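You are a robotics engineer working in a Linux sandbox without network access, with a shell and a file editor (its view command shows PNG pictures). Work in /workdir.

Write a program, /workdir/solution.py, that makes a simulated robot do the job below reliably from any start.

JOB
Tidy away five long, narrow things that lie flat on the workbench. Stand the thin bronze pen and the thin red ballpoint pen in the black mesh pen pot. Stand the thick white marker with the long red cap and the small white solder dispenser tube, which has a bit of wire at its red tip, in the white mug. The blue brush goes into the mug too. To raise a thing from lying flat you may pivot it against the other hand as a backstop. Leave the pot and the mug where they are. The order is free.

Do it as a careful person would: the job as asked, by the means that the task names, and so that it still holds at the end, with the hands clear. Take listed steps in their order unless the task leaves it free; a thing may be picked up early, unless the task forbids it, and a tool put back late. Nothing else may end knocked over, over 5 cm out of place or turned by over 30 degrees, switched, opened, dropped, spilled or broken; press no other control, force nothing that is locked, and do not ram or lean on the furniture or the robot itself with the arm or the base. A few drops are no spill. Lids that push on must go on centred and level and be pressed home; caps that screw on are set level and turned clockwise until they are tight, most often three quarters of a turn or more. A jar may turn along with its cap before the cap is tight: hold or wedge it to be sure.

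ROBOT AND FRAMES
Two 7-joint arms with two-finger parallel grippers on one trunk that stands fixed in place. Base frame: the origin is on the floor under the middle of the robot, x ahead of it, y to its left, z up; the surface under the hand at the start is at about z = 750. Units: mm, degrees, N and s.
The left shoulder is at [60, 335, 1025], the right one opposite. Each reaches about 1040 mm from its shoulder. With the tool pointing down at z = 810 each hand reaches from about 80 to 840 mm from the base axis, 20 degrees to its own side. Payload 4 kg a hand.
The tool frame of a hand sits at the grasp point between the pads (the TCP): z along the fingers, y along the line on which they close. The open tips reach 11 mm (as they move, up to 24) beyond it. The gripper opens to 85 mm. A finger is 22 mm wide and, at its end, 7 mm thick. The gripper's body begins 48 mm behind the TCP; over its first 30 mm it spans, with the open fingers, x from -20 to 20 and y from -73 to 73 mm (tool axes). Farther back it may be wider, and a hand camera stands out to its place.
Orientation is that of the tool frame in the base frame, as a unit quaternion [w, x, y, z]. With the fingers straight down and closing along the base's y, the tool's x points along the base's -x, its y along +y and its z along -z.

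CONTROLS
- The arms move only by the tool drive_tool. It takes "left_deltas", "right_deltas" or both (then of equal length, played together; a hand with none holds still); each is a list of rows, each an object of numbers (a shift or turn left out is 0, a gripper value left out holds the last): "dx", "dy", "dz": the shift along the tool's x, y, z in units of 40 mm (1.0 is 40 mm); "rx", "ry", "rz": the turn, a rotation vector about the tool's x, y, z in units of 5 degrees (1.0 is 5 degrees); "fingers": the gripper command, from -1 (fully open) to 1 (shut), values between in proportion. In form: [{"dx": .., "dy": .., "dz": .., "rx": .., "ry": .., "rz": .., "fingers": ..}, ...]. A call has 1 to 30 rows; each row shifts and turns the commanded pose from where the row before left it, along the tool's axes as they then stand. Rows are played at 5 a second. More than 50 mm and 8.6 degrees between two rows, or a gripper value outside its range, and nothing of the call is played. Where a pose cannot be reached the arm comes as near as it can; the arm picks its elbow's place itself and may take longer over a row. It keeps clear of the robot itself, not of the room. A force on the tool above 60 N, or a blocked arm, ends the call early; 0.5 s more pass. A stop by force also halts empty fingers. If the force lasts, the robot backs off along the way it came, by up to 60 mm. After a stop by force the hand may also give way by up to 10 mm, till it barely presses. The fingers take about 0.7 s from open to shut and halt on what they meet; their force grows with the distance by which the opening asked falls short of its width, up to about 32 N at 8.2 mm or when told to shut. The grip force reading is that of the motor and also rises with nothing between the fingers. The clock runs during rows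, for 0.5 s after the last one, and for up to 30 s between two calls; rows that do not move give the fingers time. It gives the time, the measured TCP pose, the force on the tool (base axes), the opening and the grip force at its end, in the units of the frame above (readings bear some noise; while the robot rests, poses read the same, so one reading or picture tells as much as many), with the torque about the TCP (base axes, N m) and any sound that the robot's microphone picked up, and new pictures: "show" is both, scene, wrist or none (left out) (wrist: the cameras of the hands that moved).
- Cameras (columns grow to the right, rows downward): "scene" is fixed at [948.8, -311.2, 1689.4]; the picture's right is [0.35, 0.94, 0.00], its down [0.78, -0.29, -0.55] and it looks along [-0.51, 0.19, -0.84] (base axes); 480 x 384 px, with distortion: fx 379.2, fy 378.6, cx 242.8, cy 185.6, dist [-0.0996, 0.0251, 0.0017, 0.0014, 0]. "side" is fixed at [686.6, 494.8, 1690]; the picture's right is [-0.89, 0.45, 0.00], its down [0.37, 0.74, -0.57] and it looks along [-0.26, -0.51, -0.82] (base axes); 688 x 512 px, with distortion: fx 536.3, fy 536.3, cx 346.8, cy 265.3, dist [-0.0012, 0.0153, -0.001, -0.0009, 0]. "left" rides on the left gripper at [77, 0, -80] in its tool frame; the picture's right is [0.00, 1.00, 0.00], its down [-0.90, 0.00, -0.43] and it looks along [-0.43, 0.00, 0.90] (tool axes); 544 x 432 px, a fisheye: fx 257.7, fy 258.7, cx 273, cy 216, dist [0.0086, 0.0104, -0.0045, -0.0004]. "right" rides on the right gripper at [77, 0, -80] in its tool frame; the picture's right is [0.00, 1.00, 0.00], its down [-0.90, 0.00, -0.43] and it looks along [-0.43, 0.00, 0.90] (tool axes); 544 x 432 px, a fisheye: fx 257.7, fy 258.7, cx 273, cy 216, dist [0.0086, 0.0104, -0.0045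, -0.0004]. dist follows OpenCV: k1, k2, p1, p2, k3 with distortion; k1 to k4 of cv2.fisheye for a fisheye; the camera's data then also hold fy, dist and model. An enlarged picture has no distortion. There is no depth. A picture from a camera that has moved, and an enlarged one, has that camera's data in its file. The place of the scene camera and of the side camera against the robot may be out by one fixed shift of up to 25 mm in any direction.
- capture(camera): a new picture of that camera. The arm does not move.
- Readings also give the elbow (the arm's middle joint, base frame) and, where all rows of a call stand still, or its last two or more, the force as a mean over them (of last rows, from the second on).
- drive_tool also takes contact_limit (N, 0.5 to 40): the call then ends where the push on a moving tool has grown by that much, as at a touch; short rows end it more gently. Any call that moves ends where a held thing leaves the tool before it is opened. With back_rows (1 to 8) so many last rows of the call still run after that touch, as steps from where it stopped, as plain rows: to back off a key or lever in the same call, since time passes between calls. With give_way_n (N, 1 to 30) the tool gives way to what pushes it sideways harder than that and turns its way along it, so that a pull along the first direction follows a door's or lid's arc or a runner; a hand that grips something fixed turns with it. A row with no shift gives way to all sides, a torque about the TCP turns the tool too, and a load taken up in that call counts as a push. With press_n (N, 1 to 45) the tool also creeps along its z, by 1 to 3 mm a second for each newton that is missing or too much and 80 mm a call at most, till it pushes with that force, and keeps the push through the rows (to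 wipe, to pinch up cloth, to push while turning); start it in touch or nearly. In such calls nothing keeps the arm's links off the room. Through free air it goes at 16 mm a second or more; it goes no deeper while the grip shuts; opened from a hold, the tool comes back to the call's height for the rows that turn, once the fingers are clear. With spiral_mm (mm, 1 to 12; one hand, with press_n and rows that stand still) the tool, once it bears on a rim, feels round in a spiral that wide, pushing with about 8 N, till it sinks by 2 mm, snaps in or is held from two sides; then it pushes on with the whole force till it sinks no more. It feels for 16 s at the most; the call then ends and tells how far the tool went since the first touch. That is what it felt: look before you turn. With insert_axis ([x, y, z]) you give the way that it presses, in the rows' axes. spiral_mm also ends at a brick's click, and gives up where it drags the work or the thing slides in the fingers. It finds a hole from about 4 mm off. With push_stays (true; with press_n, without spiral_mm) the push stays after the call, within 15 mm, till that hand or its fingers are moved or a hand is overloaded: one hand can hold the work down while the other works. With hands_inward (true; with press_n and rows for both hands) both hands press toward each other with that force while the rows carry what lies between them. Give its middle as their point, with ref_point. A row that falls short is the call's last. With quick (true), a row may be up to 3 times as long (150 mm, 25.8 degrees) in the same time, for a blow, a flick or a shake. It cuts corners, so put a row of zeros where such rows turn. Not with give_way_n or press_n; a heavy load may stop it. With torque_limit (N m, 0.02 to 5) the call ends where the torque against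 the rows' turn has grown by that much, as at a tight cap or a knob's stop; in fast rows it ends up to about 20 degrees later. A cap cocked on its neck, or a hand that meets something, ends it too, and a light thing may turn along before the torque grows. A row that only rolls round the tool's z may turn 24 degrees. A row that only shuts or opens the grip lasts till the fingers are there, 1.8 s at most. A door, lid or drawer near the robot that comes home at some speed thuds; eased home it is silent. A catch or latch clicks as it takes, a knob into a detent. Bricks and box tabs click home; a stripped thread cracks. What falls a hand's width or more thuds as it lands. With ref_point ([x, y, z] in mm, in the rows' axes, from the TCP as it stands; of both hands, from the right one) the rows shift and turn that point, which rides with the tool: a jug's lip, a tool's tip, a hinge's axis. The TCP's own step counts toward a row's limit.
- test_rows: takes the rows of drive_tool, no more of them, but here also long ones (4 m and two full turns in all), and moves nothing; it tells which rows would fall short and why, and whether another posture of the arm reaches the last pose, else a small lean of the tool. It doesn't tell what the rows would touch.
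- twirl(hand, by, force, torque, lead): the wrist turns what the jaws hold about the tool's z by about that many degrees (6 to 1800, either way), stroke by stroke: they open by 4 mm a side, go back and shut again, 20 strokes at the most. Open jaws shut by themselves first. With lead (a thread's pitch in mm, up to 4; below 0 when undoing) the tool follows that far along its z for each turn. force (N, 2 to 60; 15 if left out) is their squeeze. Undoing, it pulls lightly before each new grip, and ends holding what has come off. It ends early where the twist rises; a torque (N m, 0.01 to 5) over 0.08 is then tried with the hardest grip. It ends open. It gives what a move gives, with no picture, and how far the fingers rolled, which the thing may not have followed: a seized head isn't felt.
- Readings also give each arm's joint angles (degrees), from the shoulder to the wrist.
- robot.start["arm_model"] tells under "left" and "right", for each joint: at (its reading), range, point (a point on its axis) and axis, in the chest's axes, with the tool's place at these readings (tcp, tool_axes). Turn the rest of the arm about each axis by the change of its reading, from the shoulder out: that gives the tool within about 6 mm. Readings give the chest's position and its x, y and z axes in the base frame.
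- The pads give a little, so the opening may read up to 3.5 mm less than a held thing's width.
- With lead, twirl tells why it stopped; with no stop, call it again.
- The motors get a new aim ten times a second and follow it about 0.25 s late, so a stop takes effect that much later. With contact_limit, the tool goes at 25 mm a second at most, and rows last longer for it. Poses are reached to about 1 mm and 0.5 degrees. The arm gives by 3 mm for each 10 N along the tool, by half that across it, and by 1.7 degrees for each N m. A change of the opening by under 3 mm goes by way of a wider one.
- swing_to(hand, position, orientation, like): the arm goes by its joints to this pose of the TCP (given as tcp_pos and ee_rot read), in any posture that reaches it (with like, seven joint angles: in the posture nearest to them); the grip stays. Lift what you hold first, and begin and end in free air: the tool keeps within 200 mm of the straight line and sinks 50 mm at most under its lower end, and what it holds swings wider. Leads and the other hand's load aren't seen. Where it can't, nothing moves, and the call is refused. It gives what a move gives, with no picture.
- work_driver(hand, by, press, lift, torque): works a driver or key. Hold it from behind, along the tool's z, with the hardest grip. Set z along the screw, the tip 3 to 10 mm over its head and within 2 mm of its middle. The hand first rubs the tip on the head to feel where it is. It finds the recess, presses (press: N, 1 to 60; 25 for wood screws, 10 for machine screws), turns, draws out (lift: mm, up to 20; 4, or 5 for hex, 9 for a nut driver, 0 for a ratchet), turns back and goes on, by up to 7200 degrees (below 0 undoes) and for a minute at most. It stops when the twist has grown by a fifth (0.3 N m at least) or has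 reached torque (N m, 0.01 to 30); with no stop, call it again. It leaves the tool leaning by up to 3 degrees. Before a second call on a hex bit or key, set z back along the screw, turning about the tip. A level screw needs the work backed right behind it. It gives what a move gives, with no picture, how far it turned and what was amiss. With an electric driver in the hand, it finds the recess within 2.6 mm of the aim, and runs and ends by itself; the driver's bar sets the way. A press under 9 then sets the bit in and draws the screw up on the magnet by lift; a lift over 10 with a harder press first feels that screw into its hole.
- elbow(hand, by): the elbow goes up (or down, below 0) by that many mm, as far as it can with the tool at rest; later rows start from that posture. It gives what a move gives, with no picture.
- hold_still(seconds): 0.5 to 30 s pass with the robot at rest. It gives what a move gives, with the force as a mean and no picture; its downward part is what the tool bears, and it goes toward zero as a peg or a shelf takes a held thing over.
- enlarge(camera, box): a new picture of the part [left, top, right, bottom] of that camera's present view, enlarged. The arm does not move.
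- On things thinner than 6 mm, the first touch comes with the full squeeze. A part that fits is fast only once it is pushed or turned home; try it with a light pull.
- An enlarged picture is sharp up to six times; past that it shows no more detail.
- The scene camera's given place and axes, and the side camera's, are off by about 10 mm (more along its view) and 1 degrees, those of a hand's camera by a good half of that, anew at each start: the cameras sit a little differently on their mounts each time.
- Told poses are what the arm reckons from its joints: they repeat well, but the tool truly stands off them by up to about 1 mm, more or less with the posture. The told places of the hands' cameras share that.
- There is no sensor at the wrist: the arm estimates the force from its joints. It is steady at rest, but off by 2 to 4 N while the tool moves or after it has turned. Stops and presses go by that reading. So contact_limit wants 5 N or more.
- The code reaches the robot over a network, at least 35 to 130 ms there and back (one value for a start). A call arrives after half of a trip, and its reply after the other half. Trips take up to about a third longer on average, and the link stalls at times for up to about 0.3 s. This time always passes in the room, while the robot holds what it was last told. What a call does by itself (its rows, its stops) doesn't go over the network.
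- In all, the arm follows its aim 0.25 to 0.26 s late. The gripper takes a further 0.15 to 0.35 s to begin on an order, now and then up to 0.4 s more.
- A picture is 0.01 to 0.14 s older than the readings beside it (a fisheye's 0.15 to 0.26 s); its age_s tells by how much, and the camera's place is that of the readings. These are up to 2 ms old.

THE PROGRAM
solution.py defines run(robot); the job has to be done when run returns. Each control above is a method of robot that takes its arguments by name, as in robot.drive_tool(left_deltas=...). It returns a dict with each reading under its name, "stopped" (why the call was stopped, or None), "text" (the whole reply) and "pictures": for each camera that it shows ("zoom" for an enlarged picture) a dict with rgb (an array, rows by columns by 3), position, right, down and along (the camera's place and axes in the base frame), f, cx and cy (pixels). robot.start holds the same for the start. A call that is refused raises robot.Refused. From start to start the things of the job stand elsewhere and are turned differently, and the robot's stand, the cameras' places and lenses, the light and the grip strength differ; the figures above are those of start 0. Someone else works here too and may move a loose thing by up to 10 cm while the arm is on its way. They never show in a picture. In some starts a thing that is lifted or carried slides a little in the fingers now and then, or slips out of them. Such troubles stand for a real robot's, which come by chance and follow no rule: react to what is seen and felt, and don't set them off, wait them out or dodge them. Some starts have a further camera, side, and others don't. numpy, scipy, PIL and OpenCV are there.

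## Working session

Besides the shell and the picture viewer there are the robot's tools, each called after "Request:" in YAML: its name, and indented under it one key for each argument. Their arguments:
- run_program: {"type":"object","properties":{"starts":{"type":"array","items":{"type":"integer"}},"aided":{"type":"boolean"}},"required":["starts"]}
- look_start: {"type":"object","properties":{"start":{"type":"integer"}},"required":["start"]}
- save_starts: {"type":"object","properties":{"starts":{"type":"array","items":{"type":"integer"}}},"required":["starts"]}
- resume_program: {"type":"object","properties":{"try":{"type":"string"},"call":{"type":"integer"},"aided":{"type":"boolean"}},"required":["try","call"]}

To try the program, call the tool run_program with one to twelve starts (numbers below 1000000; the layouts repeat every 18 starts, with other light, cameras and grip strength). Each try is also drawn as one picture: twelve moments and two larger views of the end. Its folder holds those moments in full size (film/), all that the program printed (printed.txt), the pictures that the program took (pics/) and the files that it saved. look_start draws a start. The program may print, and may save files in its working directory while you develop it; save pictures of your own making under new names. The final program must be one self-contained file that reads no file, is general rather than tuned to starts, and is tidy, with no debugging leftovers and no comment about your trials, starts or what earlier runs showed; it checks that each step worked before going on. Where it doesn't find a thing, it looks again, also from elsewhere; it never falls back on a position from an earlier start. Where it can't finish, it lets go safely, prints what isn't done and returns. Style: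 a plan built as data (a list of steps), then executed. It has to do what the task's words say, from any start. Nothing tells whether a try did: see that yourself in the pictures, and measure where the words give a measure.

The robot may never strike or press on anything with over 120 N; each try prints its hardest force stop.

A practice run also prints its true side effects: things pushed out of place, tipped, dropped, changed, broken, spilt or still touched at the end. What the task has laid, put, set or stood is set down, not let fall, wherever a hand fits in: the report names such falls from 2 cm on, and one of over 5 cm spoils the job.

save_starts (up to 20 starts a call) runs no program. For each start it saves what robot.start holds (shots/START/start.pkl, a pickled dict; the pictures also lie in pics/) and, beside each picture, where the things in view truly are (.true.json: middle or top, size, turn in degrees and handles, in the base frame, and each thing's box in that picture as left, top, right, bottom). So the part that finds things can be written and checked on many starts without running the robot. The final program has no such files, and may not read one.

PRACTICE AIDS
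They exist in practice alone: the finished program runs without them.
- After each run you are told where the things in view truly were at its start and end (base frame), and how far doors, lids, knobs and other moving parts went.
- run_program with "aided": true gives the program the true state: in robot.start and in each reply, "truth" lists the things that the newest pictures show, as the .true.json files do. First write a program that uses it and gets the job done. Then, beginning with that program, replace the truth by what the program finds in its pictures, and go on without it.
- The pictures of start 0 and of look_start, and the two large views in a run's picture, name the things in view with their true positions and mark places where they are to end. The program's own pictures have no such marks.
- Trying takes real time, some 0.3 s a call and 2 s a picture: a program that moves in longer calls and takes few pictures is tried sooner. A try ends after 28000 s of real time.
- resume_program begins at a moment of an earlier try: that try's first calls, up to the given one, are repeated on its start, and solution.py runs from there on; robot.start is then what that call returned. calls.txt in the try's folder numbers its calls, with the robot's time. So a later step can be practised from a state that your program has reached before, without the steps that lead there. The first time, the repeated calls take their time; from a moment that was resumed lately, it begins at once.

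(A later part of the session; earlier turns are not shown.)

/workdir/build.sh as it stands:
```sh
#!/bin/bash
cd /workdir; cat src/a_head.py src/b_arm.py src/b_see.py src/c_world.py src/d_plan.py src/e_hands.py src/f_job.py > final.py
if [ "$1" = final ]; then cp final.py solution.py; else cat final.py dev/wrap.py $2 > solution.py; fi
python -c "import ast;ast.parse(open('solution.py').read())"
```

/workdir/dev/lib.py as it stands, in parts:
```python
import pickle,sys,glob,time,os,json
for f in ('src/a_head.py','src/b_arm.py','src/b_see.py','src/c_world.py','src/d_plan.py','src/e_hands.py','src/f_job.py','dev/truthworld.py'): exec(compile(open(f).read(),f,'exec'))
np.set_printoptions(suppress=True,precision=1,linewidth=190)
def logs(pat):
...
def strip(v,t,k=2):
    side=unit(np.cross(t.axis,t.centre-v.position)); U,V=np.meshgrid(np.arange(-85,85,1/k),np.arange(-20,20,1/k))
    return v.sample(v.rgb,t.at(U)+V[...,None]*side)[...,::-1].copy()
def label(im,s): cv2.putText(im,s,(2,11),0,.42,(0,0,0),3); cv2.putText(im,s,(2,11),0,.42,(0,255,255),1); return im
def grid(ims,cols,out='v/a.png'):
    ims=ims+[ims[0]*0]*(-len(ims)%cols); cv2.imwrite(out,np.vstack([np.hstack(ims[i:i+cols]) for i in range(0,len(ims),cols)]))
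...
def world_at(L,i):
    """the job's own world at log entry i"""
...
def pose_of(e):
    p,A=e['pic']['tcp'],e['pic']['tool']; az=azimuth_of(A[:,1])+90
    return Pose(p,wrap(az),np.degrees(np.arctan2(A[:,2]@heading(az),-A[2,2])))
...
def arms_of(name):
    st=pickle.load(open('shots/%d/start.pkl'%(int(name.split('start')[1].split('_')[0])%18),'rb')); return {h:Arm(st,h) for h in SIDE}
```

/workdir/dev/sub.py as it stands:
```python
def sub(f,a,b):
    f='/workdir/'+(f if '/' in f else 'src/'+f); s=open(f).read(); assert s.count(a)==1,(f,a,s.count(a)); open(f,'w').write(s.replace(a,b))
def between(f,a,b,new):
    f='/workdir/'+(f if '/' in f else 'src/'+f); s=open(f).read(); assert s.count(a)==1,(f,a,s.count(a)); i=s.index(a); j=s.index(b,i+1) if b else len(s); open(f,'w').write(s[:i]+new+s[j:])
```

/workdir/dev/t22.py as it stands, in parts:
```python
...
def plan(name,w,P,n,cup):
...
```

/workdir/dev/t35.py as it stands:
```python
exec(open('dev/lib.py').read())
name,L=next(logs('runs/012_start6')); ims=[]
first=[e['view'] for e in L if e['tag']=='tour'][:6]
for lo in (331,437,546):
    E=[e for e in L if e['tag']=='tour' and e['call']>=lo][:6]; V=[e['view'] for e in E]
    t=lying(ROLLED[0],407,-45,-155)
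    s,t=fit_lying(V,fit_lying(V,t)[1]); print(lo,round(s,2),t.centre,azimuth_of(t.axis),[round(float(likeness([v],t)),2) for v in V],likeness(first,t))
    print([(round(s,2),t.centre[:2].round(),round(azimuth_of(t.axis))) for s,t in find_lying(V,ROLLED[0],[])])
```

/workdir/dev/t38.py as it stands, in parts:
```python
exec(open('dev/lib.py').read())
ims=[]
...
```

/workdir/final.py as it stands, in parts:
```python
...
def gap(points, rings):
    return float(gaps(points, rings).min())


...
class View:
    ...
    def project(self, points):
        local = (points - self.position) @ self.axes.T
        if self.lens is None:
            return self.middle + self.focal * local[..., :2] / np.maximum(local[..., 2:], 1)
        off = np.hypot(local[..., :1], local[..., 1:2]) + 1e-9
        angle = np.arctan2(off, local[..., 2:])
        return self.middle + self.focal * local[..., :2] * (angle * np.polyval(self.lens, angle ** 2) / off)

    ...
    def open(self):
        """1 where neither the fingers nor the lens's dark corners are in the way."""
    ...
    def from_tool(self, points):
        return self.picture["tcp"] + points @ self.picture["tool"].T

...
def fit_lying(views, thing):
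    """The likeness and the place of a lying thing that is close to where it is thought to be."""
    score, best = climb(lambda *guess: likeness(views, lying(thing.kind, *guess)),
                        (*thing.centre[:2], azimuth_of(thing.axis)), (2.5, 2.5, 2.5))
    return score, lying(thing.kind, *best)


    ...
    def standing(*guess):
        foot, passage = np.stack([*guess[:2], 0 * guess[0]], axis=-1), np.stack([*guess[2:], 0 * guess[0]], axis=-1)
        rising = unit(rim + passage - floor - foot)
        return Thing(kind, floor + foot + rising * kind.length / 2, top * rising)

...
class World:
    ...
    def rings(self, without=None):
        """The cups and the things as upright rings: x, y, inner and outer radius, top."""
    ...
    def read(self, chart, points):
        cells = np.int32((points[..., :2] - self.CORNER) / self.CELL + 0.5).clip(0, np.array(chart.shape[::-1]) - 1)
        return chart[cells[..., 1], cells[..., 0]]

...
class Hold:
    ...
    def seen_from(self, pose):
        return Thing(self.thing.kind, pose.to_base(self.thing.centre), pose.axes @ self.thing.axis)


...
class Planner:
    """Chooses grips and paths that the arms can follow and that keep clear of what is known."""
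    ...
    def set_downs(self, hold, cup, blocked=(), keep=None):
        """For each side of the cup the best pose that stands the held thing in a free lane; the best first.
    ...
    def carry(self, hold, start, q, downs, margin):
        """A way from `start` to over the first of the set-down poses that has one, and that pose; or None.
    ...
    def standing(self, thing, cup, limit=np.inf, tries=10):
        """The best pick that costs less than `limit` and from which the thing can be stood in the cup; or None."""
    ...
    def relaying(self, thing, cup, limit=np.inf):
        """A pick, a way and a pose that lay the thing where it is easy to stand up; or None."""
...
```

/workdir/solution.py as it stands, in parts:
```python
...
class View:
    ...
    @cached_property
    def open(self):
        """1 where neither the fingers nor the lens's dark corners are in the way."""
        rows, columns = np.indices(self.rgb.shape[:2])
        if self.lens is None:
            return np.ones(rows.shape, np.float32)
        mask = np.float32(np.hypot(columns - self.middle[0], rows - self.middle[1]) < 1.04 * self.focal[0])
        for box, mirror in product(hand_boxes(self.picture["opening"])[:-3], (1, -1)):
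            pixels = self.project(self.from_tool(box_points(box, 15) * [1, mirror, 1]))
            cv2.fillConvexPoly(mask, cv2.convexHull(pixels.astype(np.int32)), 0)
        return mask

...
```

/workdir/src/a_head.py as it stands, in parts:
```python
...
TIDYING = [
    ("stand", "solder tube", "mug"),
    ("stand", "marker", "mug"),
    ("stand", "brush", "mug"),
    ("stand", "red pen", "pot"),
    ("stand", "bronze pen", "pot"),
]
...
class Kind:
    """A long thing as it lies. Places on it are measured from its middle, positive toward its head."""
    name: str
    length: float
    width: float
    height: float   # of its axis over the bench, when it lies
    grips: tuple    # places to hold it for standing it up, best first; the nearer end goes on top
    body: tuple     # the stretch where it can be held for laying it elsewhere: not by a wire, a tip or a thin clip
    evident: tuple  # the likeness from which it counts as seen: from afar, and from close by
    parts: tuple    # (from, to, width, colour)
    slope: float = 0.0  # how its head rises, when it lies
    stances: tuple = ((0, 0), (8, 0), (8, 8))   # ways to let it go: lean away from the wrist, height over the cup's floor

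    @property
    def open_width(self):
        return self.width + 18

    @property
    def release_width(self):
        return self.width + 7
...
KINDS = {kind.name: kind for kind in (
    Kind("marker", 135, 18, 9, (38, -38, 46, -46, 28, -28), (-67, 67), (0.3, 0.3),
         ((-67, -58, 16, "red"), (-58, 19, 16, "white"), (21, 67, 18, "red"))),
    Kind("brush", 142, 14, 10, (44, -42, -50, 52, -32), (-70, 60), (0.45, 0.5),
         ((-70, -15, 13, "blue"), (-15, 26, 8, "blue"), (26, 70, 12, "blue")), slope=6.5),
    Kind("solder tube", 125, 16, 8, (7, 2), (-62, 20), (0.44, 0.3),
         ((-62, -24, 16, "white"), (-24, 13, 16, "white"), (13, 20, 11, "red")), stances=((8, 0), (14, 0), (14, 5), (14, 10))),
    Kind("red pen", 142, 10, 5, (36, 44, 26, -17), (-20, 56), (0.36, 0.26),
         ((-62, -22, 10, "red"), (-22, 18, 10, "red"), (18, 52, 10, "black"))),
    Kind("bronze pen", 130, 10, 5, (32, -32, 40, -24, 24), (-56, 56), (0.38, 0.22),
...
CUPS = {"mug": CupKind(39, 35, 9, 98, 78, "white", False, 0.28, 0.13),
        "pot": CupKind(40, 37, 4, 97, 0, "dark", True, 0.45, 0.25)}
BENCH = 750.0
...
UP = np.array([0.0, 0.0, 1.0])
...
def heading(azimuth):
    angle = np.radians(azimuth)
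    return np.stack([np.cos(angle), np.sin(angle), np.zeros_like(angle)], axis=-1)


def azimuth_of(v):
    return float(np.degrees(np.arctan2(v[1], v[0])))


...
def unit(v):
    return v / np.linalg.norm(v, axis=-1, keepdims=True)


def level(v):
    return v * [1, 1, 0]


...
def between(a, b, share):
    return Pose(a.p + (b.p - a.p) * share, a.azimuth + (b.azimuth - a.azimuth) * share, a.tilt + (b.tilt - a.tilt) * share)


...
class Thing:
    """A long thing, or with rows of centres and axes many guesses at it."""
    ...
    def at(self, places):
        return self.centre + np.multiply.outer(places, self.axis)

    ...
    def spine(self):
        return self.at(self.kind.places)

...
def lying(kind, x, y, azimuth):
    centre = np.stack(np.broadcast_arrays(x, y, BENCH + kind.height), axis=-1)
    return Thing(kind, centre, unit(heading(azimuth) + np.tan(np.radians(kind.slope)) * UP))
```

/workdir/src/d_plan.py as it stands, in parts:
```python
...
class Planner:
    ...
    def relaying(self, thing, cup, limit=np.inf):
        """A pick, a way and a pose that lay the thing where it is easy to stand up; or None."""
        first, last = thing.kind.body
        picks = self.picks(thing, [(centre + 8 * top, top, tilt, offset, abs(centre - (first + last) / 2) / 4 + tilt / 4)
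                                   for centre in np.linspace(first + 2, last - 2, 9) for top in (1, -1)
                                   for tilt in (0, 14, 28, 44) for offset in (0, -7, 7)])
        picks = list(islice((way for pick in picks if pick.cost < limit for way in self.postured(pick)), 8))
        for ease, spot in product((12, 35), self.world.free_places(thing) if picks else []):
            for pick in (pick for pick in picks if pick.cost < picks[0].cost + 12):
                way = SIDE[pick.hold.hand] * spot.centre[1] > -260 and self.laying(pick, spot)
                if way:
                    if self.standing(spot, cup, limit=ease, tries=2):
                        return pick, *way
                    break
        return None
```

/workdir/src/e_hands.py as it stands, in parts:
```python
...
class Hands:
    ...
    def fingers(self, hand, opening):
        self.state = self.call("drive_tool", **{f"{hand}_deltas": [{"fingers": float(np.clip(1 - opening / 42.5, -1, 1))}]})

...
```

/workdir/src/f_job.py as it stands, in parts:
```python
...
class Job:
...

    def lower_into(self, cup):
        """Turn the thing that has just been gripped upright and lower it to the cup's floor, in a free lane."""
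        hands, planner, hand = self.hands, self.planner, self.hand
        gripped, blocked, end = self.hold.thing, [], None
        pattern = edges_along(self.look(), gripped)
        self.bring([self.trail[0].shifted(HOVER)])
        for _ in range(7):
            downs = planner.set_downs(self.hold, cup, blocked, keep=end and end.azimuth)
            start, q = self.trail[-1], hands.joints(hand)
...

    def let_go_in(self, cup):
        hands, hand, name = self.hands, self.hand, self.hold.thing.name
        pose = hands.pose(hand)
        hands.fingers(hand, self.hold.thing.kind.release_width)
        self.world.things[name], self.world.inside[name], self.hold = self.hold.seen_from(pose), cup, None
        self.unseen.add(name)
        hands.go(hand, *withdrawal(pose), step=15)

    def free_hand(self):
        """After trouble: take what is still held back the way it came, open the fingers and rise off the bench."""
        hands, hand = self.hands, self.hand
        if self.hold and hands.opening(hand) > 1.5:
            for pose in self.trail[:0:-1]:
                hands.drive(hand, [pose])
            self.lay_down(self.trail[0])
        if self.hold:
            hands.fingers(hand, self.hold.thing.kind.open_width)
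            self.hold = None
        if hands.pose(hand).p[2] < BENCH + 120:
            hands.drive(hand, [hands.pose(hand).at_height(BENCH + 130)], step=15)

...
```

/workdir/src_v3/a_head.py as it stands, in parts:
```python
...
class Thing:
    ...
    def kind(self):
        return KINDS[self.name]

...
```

```bash
cd /workdir; export OMP_NUM_THREADS=1; cat > dev/t40.py <<'E'
exec(open('dev/lib.py').read())
ims=[]
for name,L in logs('runs/014_start3[79]'):
    last=None
    for i,e in enumerate(L):
        p=[t['centre'][:2] for t in e['truth'] if t['name']=='pen pot']
        if p and p[0]!=last: print(name,e['tag'],e['name'],e['call'],p[0]); last=p[0]
    if name.endswith('39'):
        E=[e for e in L if e['tag']=='lower_into' and e['name']=='red pen'][:1]
        for e in E:
            v=e['view']; c=v.project(v.from_tool(np.array([-5.,0,18]))).astype(int); ims.append(cv2.resize(v.rgb[c[1]-70:c[1]+70,c[0]-70:c[0]+70,::-1],(340,340),interpolation=cv2.INTER_CUBIC))
        e=[e for e in L if e['tag']=='confirm' and e['name']=='red pen'][0]; t=Thing(KINDS['red pen'],*e['things']['red pen']); t=fit_lying([e['view']],t)[1]
        s=strip(e['view'],t,4)
        for p in range(-60,61,20): cv2.putText(s,str(p),(int((p+85)*4)-8,150),0,.4,(0,0,0),1); cv2.line(s,(int((p+85)*4),125),(int((p+85)*4),138),(0,0,0),1)
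        ims.append(np.vstack([s,np.zeros((180,680,3),np.uint8)]))
    e=[e for e in L if e['tag']=='let_go_in' or (e['tag']=='stand' and e['name']=='bronze pen')][-1]; v=e['view']; c=v.project(e['cups']['pot']+847*UP).astype(int); c=np.clip(c,110,[434,322]); ims.append(cv2.resize(v.rgb[c[1]-110:c[1]+110,c[0]-110:c[0]+110,::-1],(340,340)))
cv2.imwrite('v/a.png',np.hstack(ims))
E
timeout 300 python dev/t40.py; grep -v '^ *$' runs/014_start39/printed.txt | sed -n '/call 367 TAKE/,$p' | head -12; grep -v '^ *$' runs/014_start37/printed.txt | sed -n '/call 272 TAKE/,$p' | head -12; grep -h -A3 'TAKE red' runs/014*/printed.txt | grep -e TAKE -e grip | paste - - | cut -c17-130
```

```text
014_start37 tour None 5 [463.0, -15.0]
014_start37 tour bronze pen 248 [459.0, -20.0]
014_start39 tour None 5 [395.0, 29.0]
014_start39 tour red pen 240 [399.0, 23.0]
[784] call 367 TAKE bronze pen right place 32 off 0 top 1 tilt 52 az -84 cost 7
   confirm 0.69 by 1.9 [0.2 2.2 0. ]
   confirm 0.66 by 0.4 [0.2 2.4 0. ]
   grip 10.2 z 774.5
   held 0.80 slide 0 turn -1.5 open 10.2 [ 0.4 -0.5  3.2]
   lower_into pot 0.74 [-2.5  1.2] [-0.3  0.5]
   down az 150 lean -2 foot [ 24.  -1. 755.] lane 7.8 hand 2.7
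   inspect pot 0.63 [ 0.7 -0.2] [0.4 0.3]
      in red pen 0.61 lean 36 [ 1.2  0.8 -0.3]
      in bronze pen 0.66 lean 31 [0.7 0.5 1.7]
   inspect mug 0.58 [-0.3  0.8] [1.3 1.9]
      in marker 0.49 lean 28 [-0.6  1.6 -1.4]
[566] call 272 TAKE bronze pen left place -32 off 0 top -1 tilt 44 az -125 cost 16
   confirm 0.60 by 4.5 [2.4 4.9 0. ]
   confirm 0.49 by 0.9 [2.4 5.6 0. ]
   grip 10.3 z 776.0
   held 0.52 slide 1 turn -0.7 open 10.3 [0.8 0.6 5.5]
   lower_into pot 0.76 [-0.3  2. ] [0.3 0.8]
   down az -180 lean 7 foot [-21.   0. 754.] lane 9.1 hand 5.1
   left 5.7 True
   inspect pot 0.67 [ 0.3 -0.2] [0.6 0.6]
      in red pen 0.63 lean 33 [ 0.7 -2.2  1.4]
      in bronze pen 0.60 lean 33 [ 2.9  0.2 -0.6]
   inspect mug 0.67 [-0.6  0.8] [-1.  -1.1]
AKE red pen left place -17 off 0 top -1 tilt 44 az 161 cost 12	   grip 11.5 z 776.0
AKE red pen left place 36 off 0 top 1 tilt 52 az -91 cost 2	   grip 9.1 z 774.5
AKE red pen left place -17 off 0 top -1 tilt 52 az -90 cost 9	   grip 12.2 z 774.5
AKE red pen left place 26 off 0 top 1 tilt 0 az -70 cost 0	   grip 10.1 z 775.2
AKE red pen left place -17 off 0 top -1 tilt 52 az -90 cost 9	   grip 12.1 z 774.5
AKE red pen left place -17 off 0 top -1 tilt 52 az -97 cost 9	   grip 11.8 z 774.5
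AKE red pen left place -17 off 0 top -1 tilt 52 az -90 cost 9	   grip 11.5 z 774.5
```

View /workdir/v/a.png

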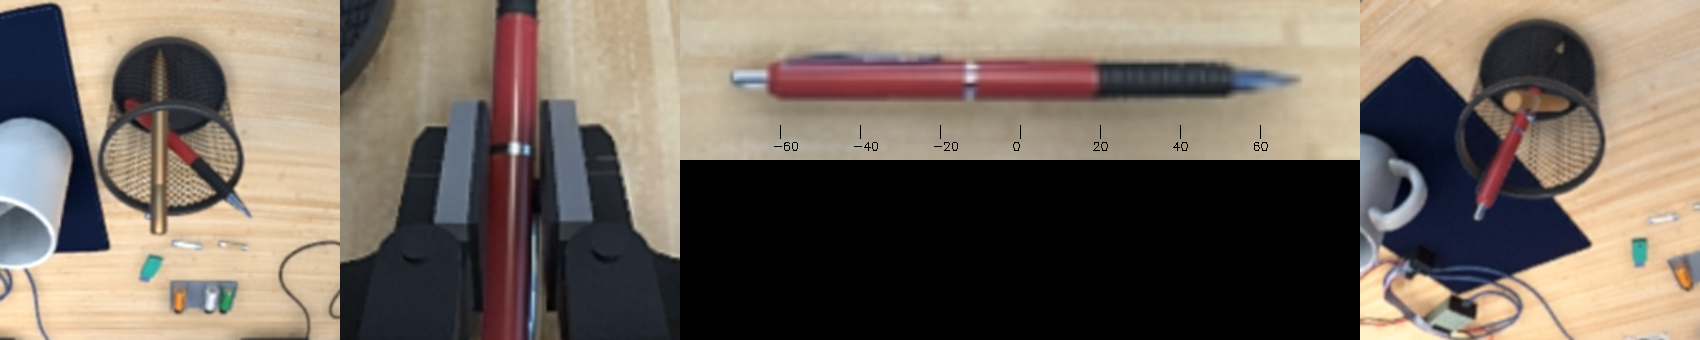

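```bash
cd /workdir; export OMP_NUM_THREADS=1; sed -i 's/(36, 44, 26, -17), (-20, 56)/(36, 44, 27), (-4, 56)/' src/a_head.py; sed -n '210,250p' runs/014_start37/calls.txt | tr '\n' ';'; echo; grep -v '^ *$' runs/014_start37/printed.txt | sed -n '/call 198 TAKE/,/call 272 TAKE/p' | cut -c1-120;  sed -n '320,345p' runs/014_start39/calls.txt | tr '\n' ';'; cat > dev/t41.py <<'E'
exec(open('dev/lib.py').read())
name,L=next(logs('runs/014_start37')); ims=[]
for e in L:
    if 198<e['call']<250:
        print(e['tag'],e['cam'],e['call'],pose_of(e).p,round(pose_of(e).azimuth),[(t['name'],t['centre']) for t in e['truth'] if t['name'] in('pen pot','bronze pen')])
        if e['call']>222: ims.append(label(e['view'].rgb[...,::-1].copy(),str(e['call'])))
grid(ims[-3:],3)
E
timeout 300 python dev/t41.py
```

```text
210 451.0 s hold_still;211 451.1 s capture;212 452.7 s drive_tool;213 454.3 s drive_tool;214 455.5 s drive_tool;215 457.2 s drive_tool;216 460.8 s drive_tool;217 462.6 s drive_tool;218 469.2 s drive_tool;219 470.6 s drive_tool;220 472.2 s drive_tool;221 473.4 s drive_tool;222 476.3 s drive_tool;223 479.6 s swing_to;224 482.7 s swing_to;225 486.0 s swing_to;226 489.2 s swing_to;227 490.4 s drive_tool;228 493.5 s swing_to;229 496.4 s swing_to;230 499.7 s swing_to;231 501.1 s drive_tool;232 502.2 s hold_still;233 502.3 s capture;234 506.5 s drive_tool;235 507.6 s hold_still;236 507.6 s capture;237 508.8 s drive_tool;238 510.4 s drive_tool;239 511.6 s drive_tool;240 512.6 s hold_still;241 512.7 s capture;242 514.0 s drive_tool;243 517.5 s drive_tool;244 519.0 s drive_tool;245 521.9 s swing_to;246 523.5 s drive_tool;247 524.6 s hold_still;248 524.7 s capture;249 527.2 s swing_to;250 528.2 s hold_still;
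[400] call 198 TAKE bronze pen right place -6 off 0 top 1 tilt 0 az 47 cost 12
   confirm 0.62 by 0.8 [2.8 1.7 0. ]
   confirm 0.40 by 0.5 [2.6 1.9 0. ]
   grip 10.3 z 775.2
[463] LAY [565.   33.5 775.2] -90
[473] call 221 TAKE bronze pen left place 32 off 0 top 1 tilt 52 az -90 cost 0
   confirm 0.53 by 1.5 [-1.4 -1.7  0. ]
   confirm 0.50 by 3.4 [-1.6  1.7  0. ]
   grip 10.3 z 774.5
Trying again: the bronze pen is not in the fingers
   find mug 0.63 [ 513.3 -139.2] [-0.4 -1.9]
   find pot 0.66 [459.6 -21.2] [ 0.6 -1.2]
   find bronze pen 0.60 h5 [543.5  70.9] -125 [0.5 0.9 0. ]
[566] call 272 TAKE bronze pen left place -32 off 0 top -1 tilt 44 az -125 cost 16
320 702.4 s drive_tool;321 704.0 s drive_tool;322 707.9 s swing_to;323 712.1 s swing_to;324 716.1 s swing_to;325 717.5 s drive_tool;326 718.5 s hold_still;327 718.6 s capture;328 723.3 s drive_tool;329 724.4 s hold_still;330 724.4 s capture;331 725.6 s drive_tool;332 727.1 s drive_tool;333 728.5 s drive_tool;334 729.6 s hold_still;335 729.6 s capture;336 730.8 s drive_tool;337 732.1 s drive_tool;338 733.6 s drive_tool;339 737.2 s swing_to;340 740.6 s swing_to;341 744.1 s swing_to;342 745.6 s drive_tool;343 746.7 s hold_still;344 746.8 s capture;345 749.7 s swing_to;confirm right 208 [ 726.9 -465.8  880. ] 47 [('bronze pen', [713.0, -480.0, 755.0]), ('pen pot', [463.0, -15.0, 799.0])]
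confirm right 211 [ 727.2 -466.2  803.5] 47 [('bronze pen', [713.0, -480.0, 755.0]), ('pen pot', [463.0, -15.0, 799.0])]
confirm left 233 [565.3  94.5 879.7] -90 [('bronze pen', [566.0, 53.0, 755.0]), ('pen pot', [463.0, -15.0, 799.0])]
confirm left 236 [564.5  95.6 802. ] -90 [('bronze pen', [566.0, 53.0, 755.0]), ('pen pot', [463.0, -15.0, 799.0])]
lower_into left 241 [564.   98.6 774.3] -89 [('bronze pen', [565.0, 53.0, 755.0]), ('pen pot', [463.0, -15.0, 799.0])]
tour left 248 [ 370.2  189.9 1030.2] -80 [('bronze pen', [543.0, 70.0, 755.0]), ('pen pot', [459.0, -20.0, 799.0])]
```

View /workdir/v/a.png

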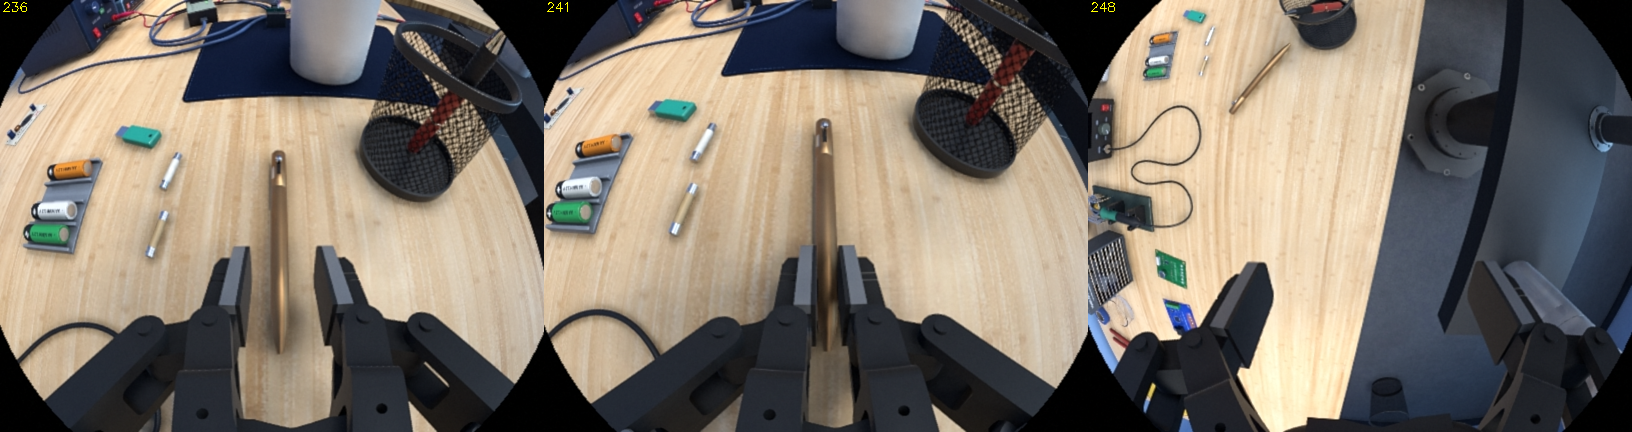

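```bash
cd /workdir; export OMP_NUM_THREADS=1; python - <<'E'
exec(open('/workdir/dev/sub.py').read())
sub('f_job.py','''            hands.fingers(hand, self.hold.thing.kind.open_width)
            self.hold = None''','''            hands.fingers(hand, self.hold.thing.kind.release_width)
            self.hold = None''')
E
cat > dev/t42.py <<'E'
exec(open('dev/lib.py').read())
name,L=next(logs(sys.argv[1])); rng=np.random.default_rng(int(sys.argv[2])); T0=time.time()
i=[i for i,e in enumerate(L) if e['tag']=='confirm'][0]; base=world_at(L,i); arms=arms_of(name); del L
for c in base.cups.values():
    m=np.uint8(base.wood>0); cv2.circle(m,tuple(np.int32((c[:2]-base.CORNER)/3)),28 if c[1]>-40 else 0,1,-1); base.wood=3*cv2.distanceTransform(m,cv2.DIST_L2,3)
n=0
while time.time()-T0<float(sys.argv[3]):
    w=copy(base); w.cups={}; w.things={}; w.inside={}; w.handles={'mug':rng.uniform(0,360),'pot':0}; E=w.edge
    w.cups['mug']=np.array([E+rng.uniform(90,320),base.things['solder tube'].centre[1]-140+rng.uniform(-150,-70),0])
    while True:
        p=np.array([E+rng.uniform(90,270),w.cups['mug'][1]+rng.uniform(90,220),0])
        if gap((p+800*UP)[None]+42*heading(np.arange(0,360,20.)),w.rings())>15: break
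    w.cups['pot']=p
    w.things['bronze pen']=base.things['bronze pen']
    for k in ('solder tube','red pen','marker','brush'):
        while True:
            t=lying(KINDS[k],E+rng.uniform(15,260),rng.uniform(-20,470),rng.uniform(-180,180))
            if gap(t.spine,w.rings())>t.kind.width/2+8 and (w.read(w.bulk,t.spine)==0).all() and t.spine[:,0].min()>E-35 and min(np.linalg.norm(level(t.spine-c),axis=1).min() for c in w.cups.values())>45: break
        w.things[k]=t
    P=Planner(arms,w); out=[]; t0=time.time(); lay={k:(t.centre[:2].round().tolist(),round(azimuth_of(t.axis))) for k,t in w.things.items()}
    for _,k,cup in TIDYING*2:
        for a in range(4):
            if k in w.inside: break
            p=P.standing(w.things[k],cup); r=None if p and p.cost<30 else P.relaying(w.things[k],cup,p.cost-10 if p else np.inf)
            if r:
                s=r[0].hold.seen_from(r[2]); w.things[k]=lying(s.kind,*s.centre[:2],azimuth_of(s.axis)); out.append(f"{k[:3]}~{r[0].cost:.0f}")
            elif p:
                poses,end=P.carry(p.hold,p.hover,p.posture,P.set_downs(p.hold,cup),4); s=p.hold.seen_from(end); top=p.hold.top
                foot=s.at(-top*s.kind.length/2); rim=w.cups[cup]+(BENCH+CUPS[cup].rim)*UP+(CUPS[cup].inner-s.kind.width/2)*heading(rng.uniform(0,360)); u=unit(rim-foot)
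                w.things[k]=Thing(s.kind,foot+u*s.kind.length/2,top*u); w.inside[k]=cup; out.append(f"{k[:3]}={p.cost:.0f}")
            else: out.append(k[:3]+'!'); break
    n+=1; bad=len(w.inside)<5
    print('FAIL' if bad else 'ok',*out,round(time.time()-t0),(lay,w.cups,w.handles) if bad else '',flush=True)
E
(timeout 575 python dev/t42.py runs/014_start36 1 500 > o1.txt 2>&1 &  timeout 575 python dev/t42.py runs/014_start37 2 500 > o2.txt 2>&1; wait); cat o1.txt o2.txt | cut -c1-420
```

```text
ok sol=0 mar=8 bru=3 red=0 bro~5 bro=3 17 
ok sol~0 sol=7 mar=3 bru=9 red~0 red=0 bro~5 bro=0 12 
ok sol~0 sol=0 mar=18 bru=6 red=0 bro~5 bro=6 15 
ok sol~7 sol=0 mar=5 bru=3 red=0 bro~5 bro=3 15 
ok sol=3 mar=3 bru=0 red=24 bro~5 bro=3 14 
ok sol~5 sol=0 mar=3 bru~0 bru=0 red=0 bro~5 bro=0 15 
ok sol=0 mar=0 bru~0 bru=3 red~0 red=3 bro~5 bro=6 14 
ok sol=3 mar=6 bru=0 red=3 bro~5 bro=3 11 
ok sol=0 mar=3 bru=15 red~0 red=0 bro~5 bro=0 20 
ok sol=0 mar=0 bru=0 red~0 red=0 bro~5 bro=6 16 
ok sol~0 sol=3 mar=3 bru=3 red~0 red=3 bro~5 bro=3 19 
ok sol~2 sol=3 mar~1 mar=3 bru=0 red=28 bro~5 bro=3 20 
ok sol=12 mar=1 bru=3 red=17 bro~5 bro=6 13 
ok sol=0 mar=1 bru=3 red=3 bro~5 bro=3 12 
ok sol=12 mar=2 bru~0 bru=0 red~0 red=3 bro~5 bro=0 26 
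ok sol=3 mar=0 bru~0 bru=3 red~0 red=0 bro~5 bro=0 19 
ok sol=3 mar=3 bru=3 red~0 red=0 bro~5 bro=0 15 
ok sol~5 sol=6 mar=6 bru=3 red~0 red=0 bro~5 bro=12 16 
ok sol=3 mar~7 mar=0 bru=0 red=0 bro~5 bro=3 17 
ok sol~0 sol=3 mar=6 bru~0 bru=3 red=0 bro~5 bro=0 20 
ok sol~5 sol=0 mar=3 bru=9 red=0 bro~5 bro=6 16 
ok sol~0 sol=0 mar=6 bru=3 red=14 bro~5 bro=3 16 
ok sol~0 sol=0 mar~8 mar=0 bru=3 red=0 bro~5 bro=3 19 
ok sol~0 sol=0 mar=0 bru=12 red=3 bro~5 bro=3 16 
FAIL sol=0 mar=0 bru=0 red! bro~5 bro=3 red! 13 ({'bronze pen': ([666.0, -427.0], 47), 'solder tube': ([491.0, 136.0], 86), 'red pen': ([482.0, 18.0], -130), 'marker': ([481.0, 326.0], -113), 'brush': ([324.0, 246.0], 45)}, {'mug': array([382.3, -80.7,   0. ]), 'pot': array([432.1,  50.8,   0. ])}, {'mug': 12.93251559737866, 'pot': 0})
ok sol=18 mar=0 bru~8 bru=3 red~0 red=0 bro~5 bro=6 18 
ok sol=0 mar=25 bru=0 red=10 bro~5 bro=6 11 
ok sol~10 sol=0 mar~13 mar=3 bru=6 red=19 bro~5 bro=3 18 
ok sol~13 sol=0 mar=3 bru=0 red=0 bro~5 bro=6 22 
ok sol=3 mar=0 bru=22 red~0 red=0 bro~5 bro=6 11 
ok sol~0 sol=0 mar=0 bru=25 red~0 red=0 bro~5 bro=0 15 
ok sol=3 mar=3 bru~0 bru=0 red=0 bro~11 bro=0 15 
ok sol=3 mar=0 bru=0 red~0 red=0 bro~11 bro=0 13 
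ok sol=3 mar=6 bru=3 red~14 red=0 bro~11 bro=3 14 
ok sol~0 sol=0 mar~0 mar=0 bru=0 red=0 bro~11 bro=3 16 
ok sol~1 sol=0 mar=11 bru=3 red~0 red=0 bro~11 bro=3 27 
ok sol~0 sol=0 mar=12 bru=0 red=0 bro~11 bro=3 14 
ok sol=0 mar=3 bru=3 red=0 bro~11 bro=0 14 
ok sol=3 mar~0 mar=0 bru=0 red=22 bro~11 bro=0 25 
ok sol=0 mar=0 bru=6 red~0 red=0 bro~11 bro=3 12 
ok sol~10 sol=0 mar=6 bru=0 red=30 bro~11 bro=0 17 
ok sol~0 sol=0 mar=3 bru=0 red~0 red=0 bro~11 bro=3 25 
ok sol=0 mar=0 bru=3 red=3 bro~11 bro=3 13 
ok sol~0 sol=0 mar=18 bru=0 red=14 bro~11 bro=3 17 
ok sol=11 mar=0 bru~0 bru=3 red=24 bro~11 bro=3 16 
ok sol~2 sol=3 mar=3 bru=3 red~0 red=0 bro~11 bro=0 20 
ok sol=0 mar=13 bru=25 red~0 red=0 bro~11 bro=0 17 
ok sol~0 sol=0 mar=22 bru=0 red=3 bro~11 bro=3 17 
ok sol~0 sol=0 mar~0 mar=8 bru=0 red=0 bro~11 bro=3 37 
ok sol=0 mar~0 mar=3 bru=0 red=0 bro~11 bro=3 22 
ok sol~0 sol=0 mar=25 bru=0 red=3 bro~11 bro=3 18 
ok sol=0 mar~12 mar=0 bru=3 red=3 bro~11 bro=0 14 
ok sol=0 mar=0 bru=3 red=0 bro~11 bro=3 16 
ok sol=0 mar=6 bru=0 red=22 bro~11 bro=3 15 
ok sol=6 mar=3 bru=0 red=9 bro~12 bro=6 11 
ok sol=0 mar=3 bru=0 red=22 bro~11 bro=3 16 
ok sol~0 sol=0 mar=3 bru=0 red~0 red=0 bro~11 bro=0 21 
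ok sol=20 mar=7 bru=4 red~0 red=3 bro~11 bro=3 18 
ok sol=0 mar=16 bru=3 red~0 red=0 bro~11 bro=0 11 
ok sol~0 sol=0 mar~6 mar=3 bru=3 red~0 red=0 bro~11 bro=3 13 
```

```bash
cd /workdir; export OMP_NUM_THREADS=1; python - <<'E'
exec(open('/workdir/dev/sub.py').read())
sub('a_head.py','(36, 44, 27), (-4, 56)','(36, 44, 27), (-60, 56)')
sub('a_head.py','(18, 52, 10, "black"))),','(18, 52, 10, "black")), clip=-19),')
sub('a_head.py',': not by a wire, a tip or a thin clip','')
sub('a_head.py','''    stances: tuple =''','''    clip: float = -np.inf   # up to this place a thin clip makes a grip unsure
    stances: tuple =''')
between('d_plan.py','        picks = self.picks(thing, [(centre + 8 * top','        picks = list(islice((way','''        places = [(place, abs(place - (first + last) / 2) / 4 + 40 * (place < thing.kind.clip + 15))
                  for place in np.linspace(first + 2, last - 2, 9)]
        picks = self.picks(thing, [(place + 8 * top, top, tilt, offset, cost + tilt / 4) for place, cost in places
                                   for top in (1, -1) for tilt in (0, 14, 28, 44) for offset in (0, -7, 7)])
''')
E
cat > dev/t43.py <<'E'
import sys; sys.argv=sys.argv[:1]
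exec(open('dev/t22.py').read())
name,L=next(logs('runs/014_start36')); i=[i for i,e in enumerate(L) if e['tag']=='confirm'][0]; w=world_at(L,i)
w.cups={'mug':np.array([382.3,-80.7,0]),'pot':np.array([432.1,50.8,0])}; w.handles={'mug':13,'pot':0}; w.things={'red pen':lying(KINDS['red pen'],482.,18.,-130.)}
plan(name,w,Planner(arms_of(name),w),'red pen','pot')
E
timeout 100 python dev/t43.py; (timeout 400 python dev/t22.py 'runs/01[01]_start*' "red pen" > o1.txt 2>&1 &  timeout 400 python dev/t22.py 'runs/01[34]_start*' "red pen" > o2.txt 2>&1; wait); cat o1.txt o2.txt | cut -c1-170
./build.sh final; cp -r src src_v4; python - <<'E'
import ast,re,collections
s=open('/workdir/solution.py').read(); t=ast.parse(s)
defs=[n.name for n in ast.walk(t) if isinstance(n,(ast.FunctionDef,ast.ClassDef))]+[a.asname or a.name for n in ast.walk(t) if isinstance(n,(ast.Import,ast.ImportFrom)) for a in n.names]+[x.id for n in t.body if isinstance(n,ast.Assign) for x in n.targets if isinstance(x,ast.Name)]
print('used once:',[d for d in set(defs) if len(re.findall(r'\b'+re.escape(d)+r'\b',s))<2])
for f in ast.walk(t):
    if isinstance(f,ast.FunctionDef):
        st={n.id for n in ast.walk(f) if isinstance(n,ast.Name) and isinstance(n.ctx,ast.Store)}|{a.arg for a in f.args.args}; ld={n.id for n in ast.walk(f) if isinstance(n,ast.Name) and isinstance(n.ctx,ast.Load)}
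        if st-ld-{'_','self'}: print(f.name,st-ld-{'_','self'})
print(max(map(len,s.split('\n'))),len(s.split('\n')),re.findall(r'open\(|truth|pickle|debug|trial',s))
E
```

```text
start36 red pen [482.  18.] None 0.0 | relay left 0 0 60 to [367. 175.] 90 [array([507., 258., 880.])] 0.8 then ('left', 36, 52, 0) | carry 0.1 0.1 other cup 141 -> 141
start4 red pen [284.   3.] ('left', 27, 36, 28) 1.7 | carry 0.7 0.3 other cup 103 -> 137
start11 red pen [343.  15.] None 0.1 | relay left 0 0 0 to [415. 200.] 90 [] 2.7 then ('left', 36, 52, 0) | carry 0.2 0.2 other cup 150 -> 150
start13 red pen [393.  46.] None 0.0 | relay left 0 0 0 to [415. 100.] 90 [] 2.1 then ('left', 36, 52, 0) | carry 0.2 0.2 other cup 231 -> 231
start14 red pen [366. 104.] ('left', 27, 44, 11) 0.9 | carry 0.7 0.4 other cup 142 -> 142
start16 red pen [377.  59.] ('right', 27, 36, 76) 1.1 | relay left 0 0 0 to [415. 100.] 90 [array([519., -52., 820.])] 2.9 then ('left', 36, 52, 0) | carry 0.2 0.2 other 
start17 red pen [403.  20.] None 0.1 | relay left 0 0 0 to [415.  50.] 90 [array([447.,  13., 820.])] 2.3 then ('left', 36, 52, 0) | carry 0.3 0.3 other cup 166 -> 166
start19 red pen [350. -25.] ('left', 36, 52, 2) 0.7 | carry 0.4 0.3 other cup 132 -> 132
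start20 red pen [357.  71.] ('right', 36, 52, 5) 0.6 | carry 0.2 0.1 other cup 114 -> 114
start21 red pen [327.  58.] None 0.0 | relay left 28 0 21 to [367. 200.] 90 [] 2.3 then ('left', 36, 52, 0) | carry 0.2 0.2 other cup 185 -> 185
start23 red pen [382.  17.] None 0.1 | relay left 0 0 0 to [415. 100.] 90 [] 2.9 then ('left', 36, 52, 0) | carry 0.3 0.2 other cup 164 -> 164
start36 red pen [325.  65.] None 0.5 | relay left 0 0 0 to [367. 100.] 90 [array([376.,  43., 820.])] 2.6 then ('left', 36, 52, 0) | carry 0.2 0.2 other cup 161 -> 161
start37 red pen [350. -25.] ('left', 36, 52, 2) 0.5 | carry 0.3 0.4 other cup 132 -> 132
start39 red pen [327.  59.] None 0.1 | relay left 28 0 19 to [367. 200.] 90 [] 2.9 then ('left', 36, 52, 0) | carry 0.2 0.2 other cup 185 -> 185
start42 red pen [355. 126.] None 0.7 | relay left 0 0 0 to [415. 225.] 90 [] 2.5 then ('left', 36, 52, 0) | carry 0.2 0.2 other cup 175 -> 175
start43 red pen [301. 105.] ('right', 44, 44, 17) 0.8 | carry 0.4 0.2 other cup 163 -> 108
start44 red pen [376.  59.] ('right', 27, 44, 25) 0.7 | carry 0.5 0.3 other cup 157 -> 177
used once: ['run']
140 1432 ['open(']
```

```bash
cd /workdir; sed -i 's/\.open\b/.visible/g; s/def open(self)/def visible(self)/' src/*.py; grep -n '\bopen\b' src/*.py | cut -c1-150; ./build.sh final; rm -rf src_v4; cp -r src src_v4; export OMP_NUM_THREADS=1; timeout 100 python dev/t43.py; timeout 200 python dev/t35.py | cut -c1-100; md5sum solution.py
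```

```text
src/d_plan.py:29:    offset: float   # of the open fingers, to one side of the thing
src/f_job.py:216:        """After trouble: take what is still held back the way it came, open the fingers and rise off the bench."""
start36 red pen [482.  18.] None 0.0 | relay left 0 0 60 to [367. 175.] 90 [array([507., 258., 880.])] 1.3 then ('left', 36, 52, 0) | carry 0.1 0.1 other cup 141 -> 141
331 0.34 [408.  -39.6 756.5] -154.770966792 [0.29, 0.14, 0.2, 0.36, 0.08, 0.23] 0.011255886397976552
[(0.34, array([397., -45.]), -155), (0.34, array([416., -35.]), -155), (0.32, array([ 609., -190.]),
437 0.35 [406.7 -40.7 756.5] -154.039 [0.31, 0.08, 0.23, 0.29, 0.17, 0.15] 0.014994494439716326
[(0.34, array([404., -41.]), -155), (0.33, array([ 609., -192.]), 60), (0.32, array([ 611., -187.]),
546 0.33 [407.3 -39.9 756.5] -154.859624808 [0.36, 0.09, 0.3, 0.21, 0.15, 0.14] 0.012285484447154223
[(0.33, array([407., -40.]), -155), (0.33, array([416., -36.]), -155), (0.32, array([ 609., -189.]),
05ed33b01ca16bfcad7785fd58d2f972  solution.py
```

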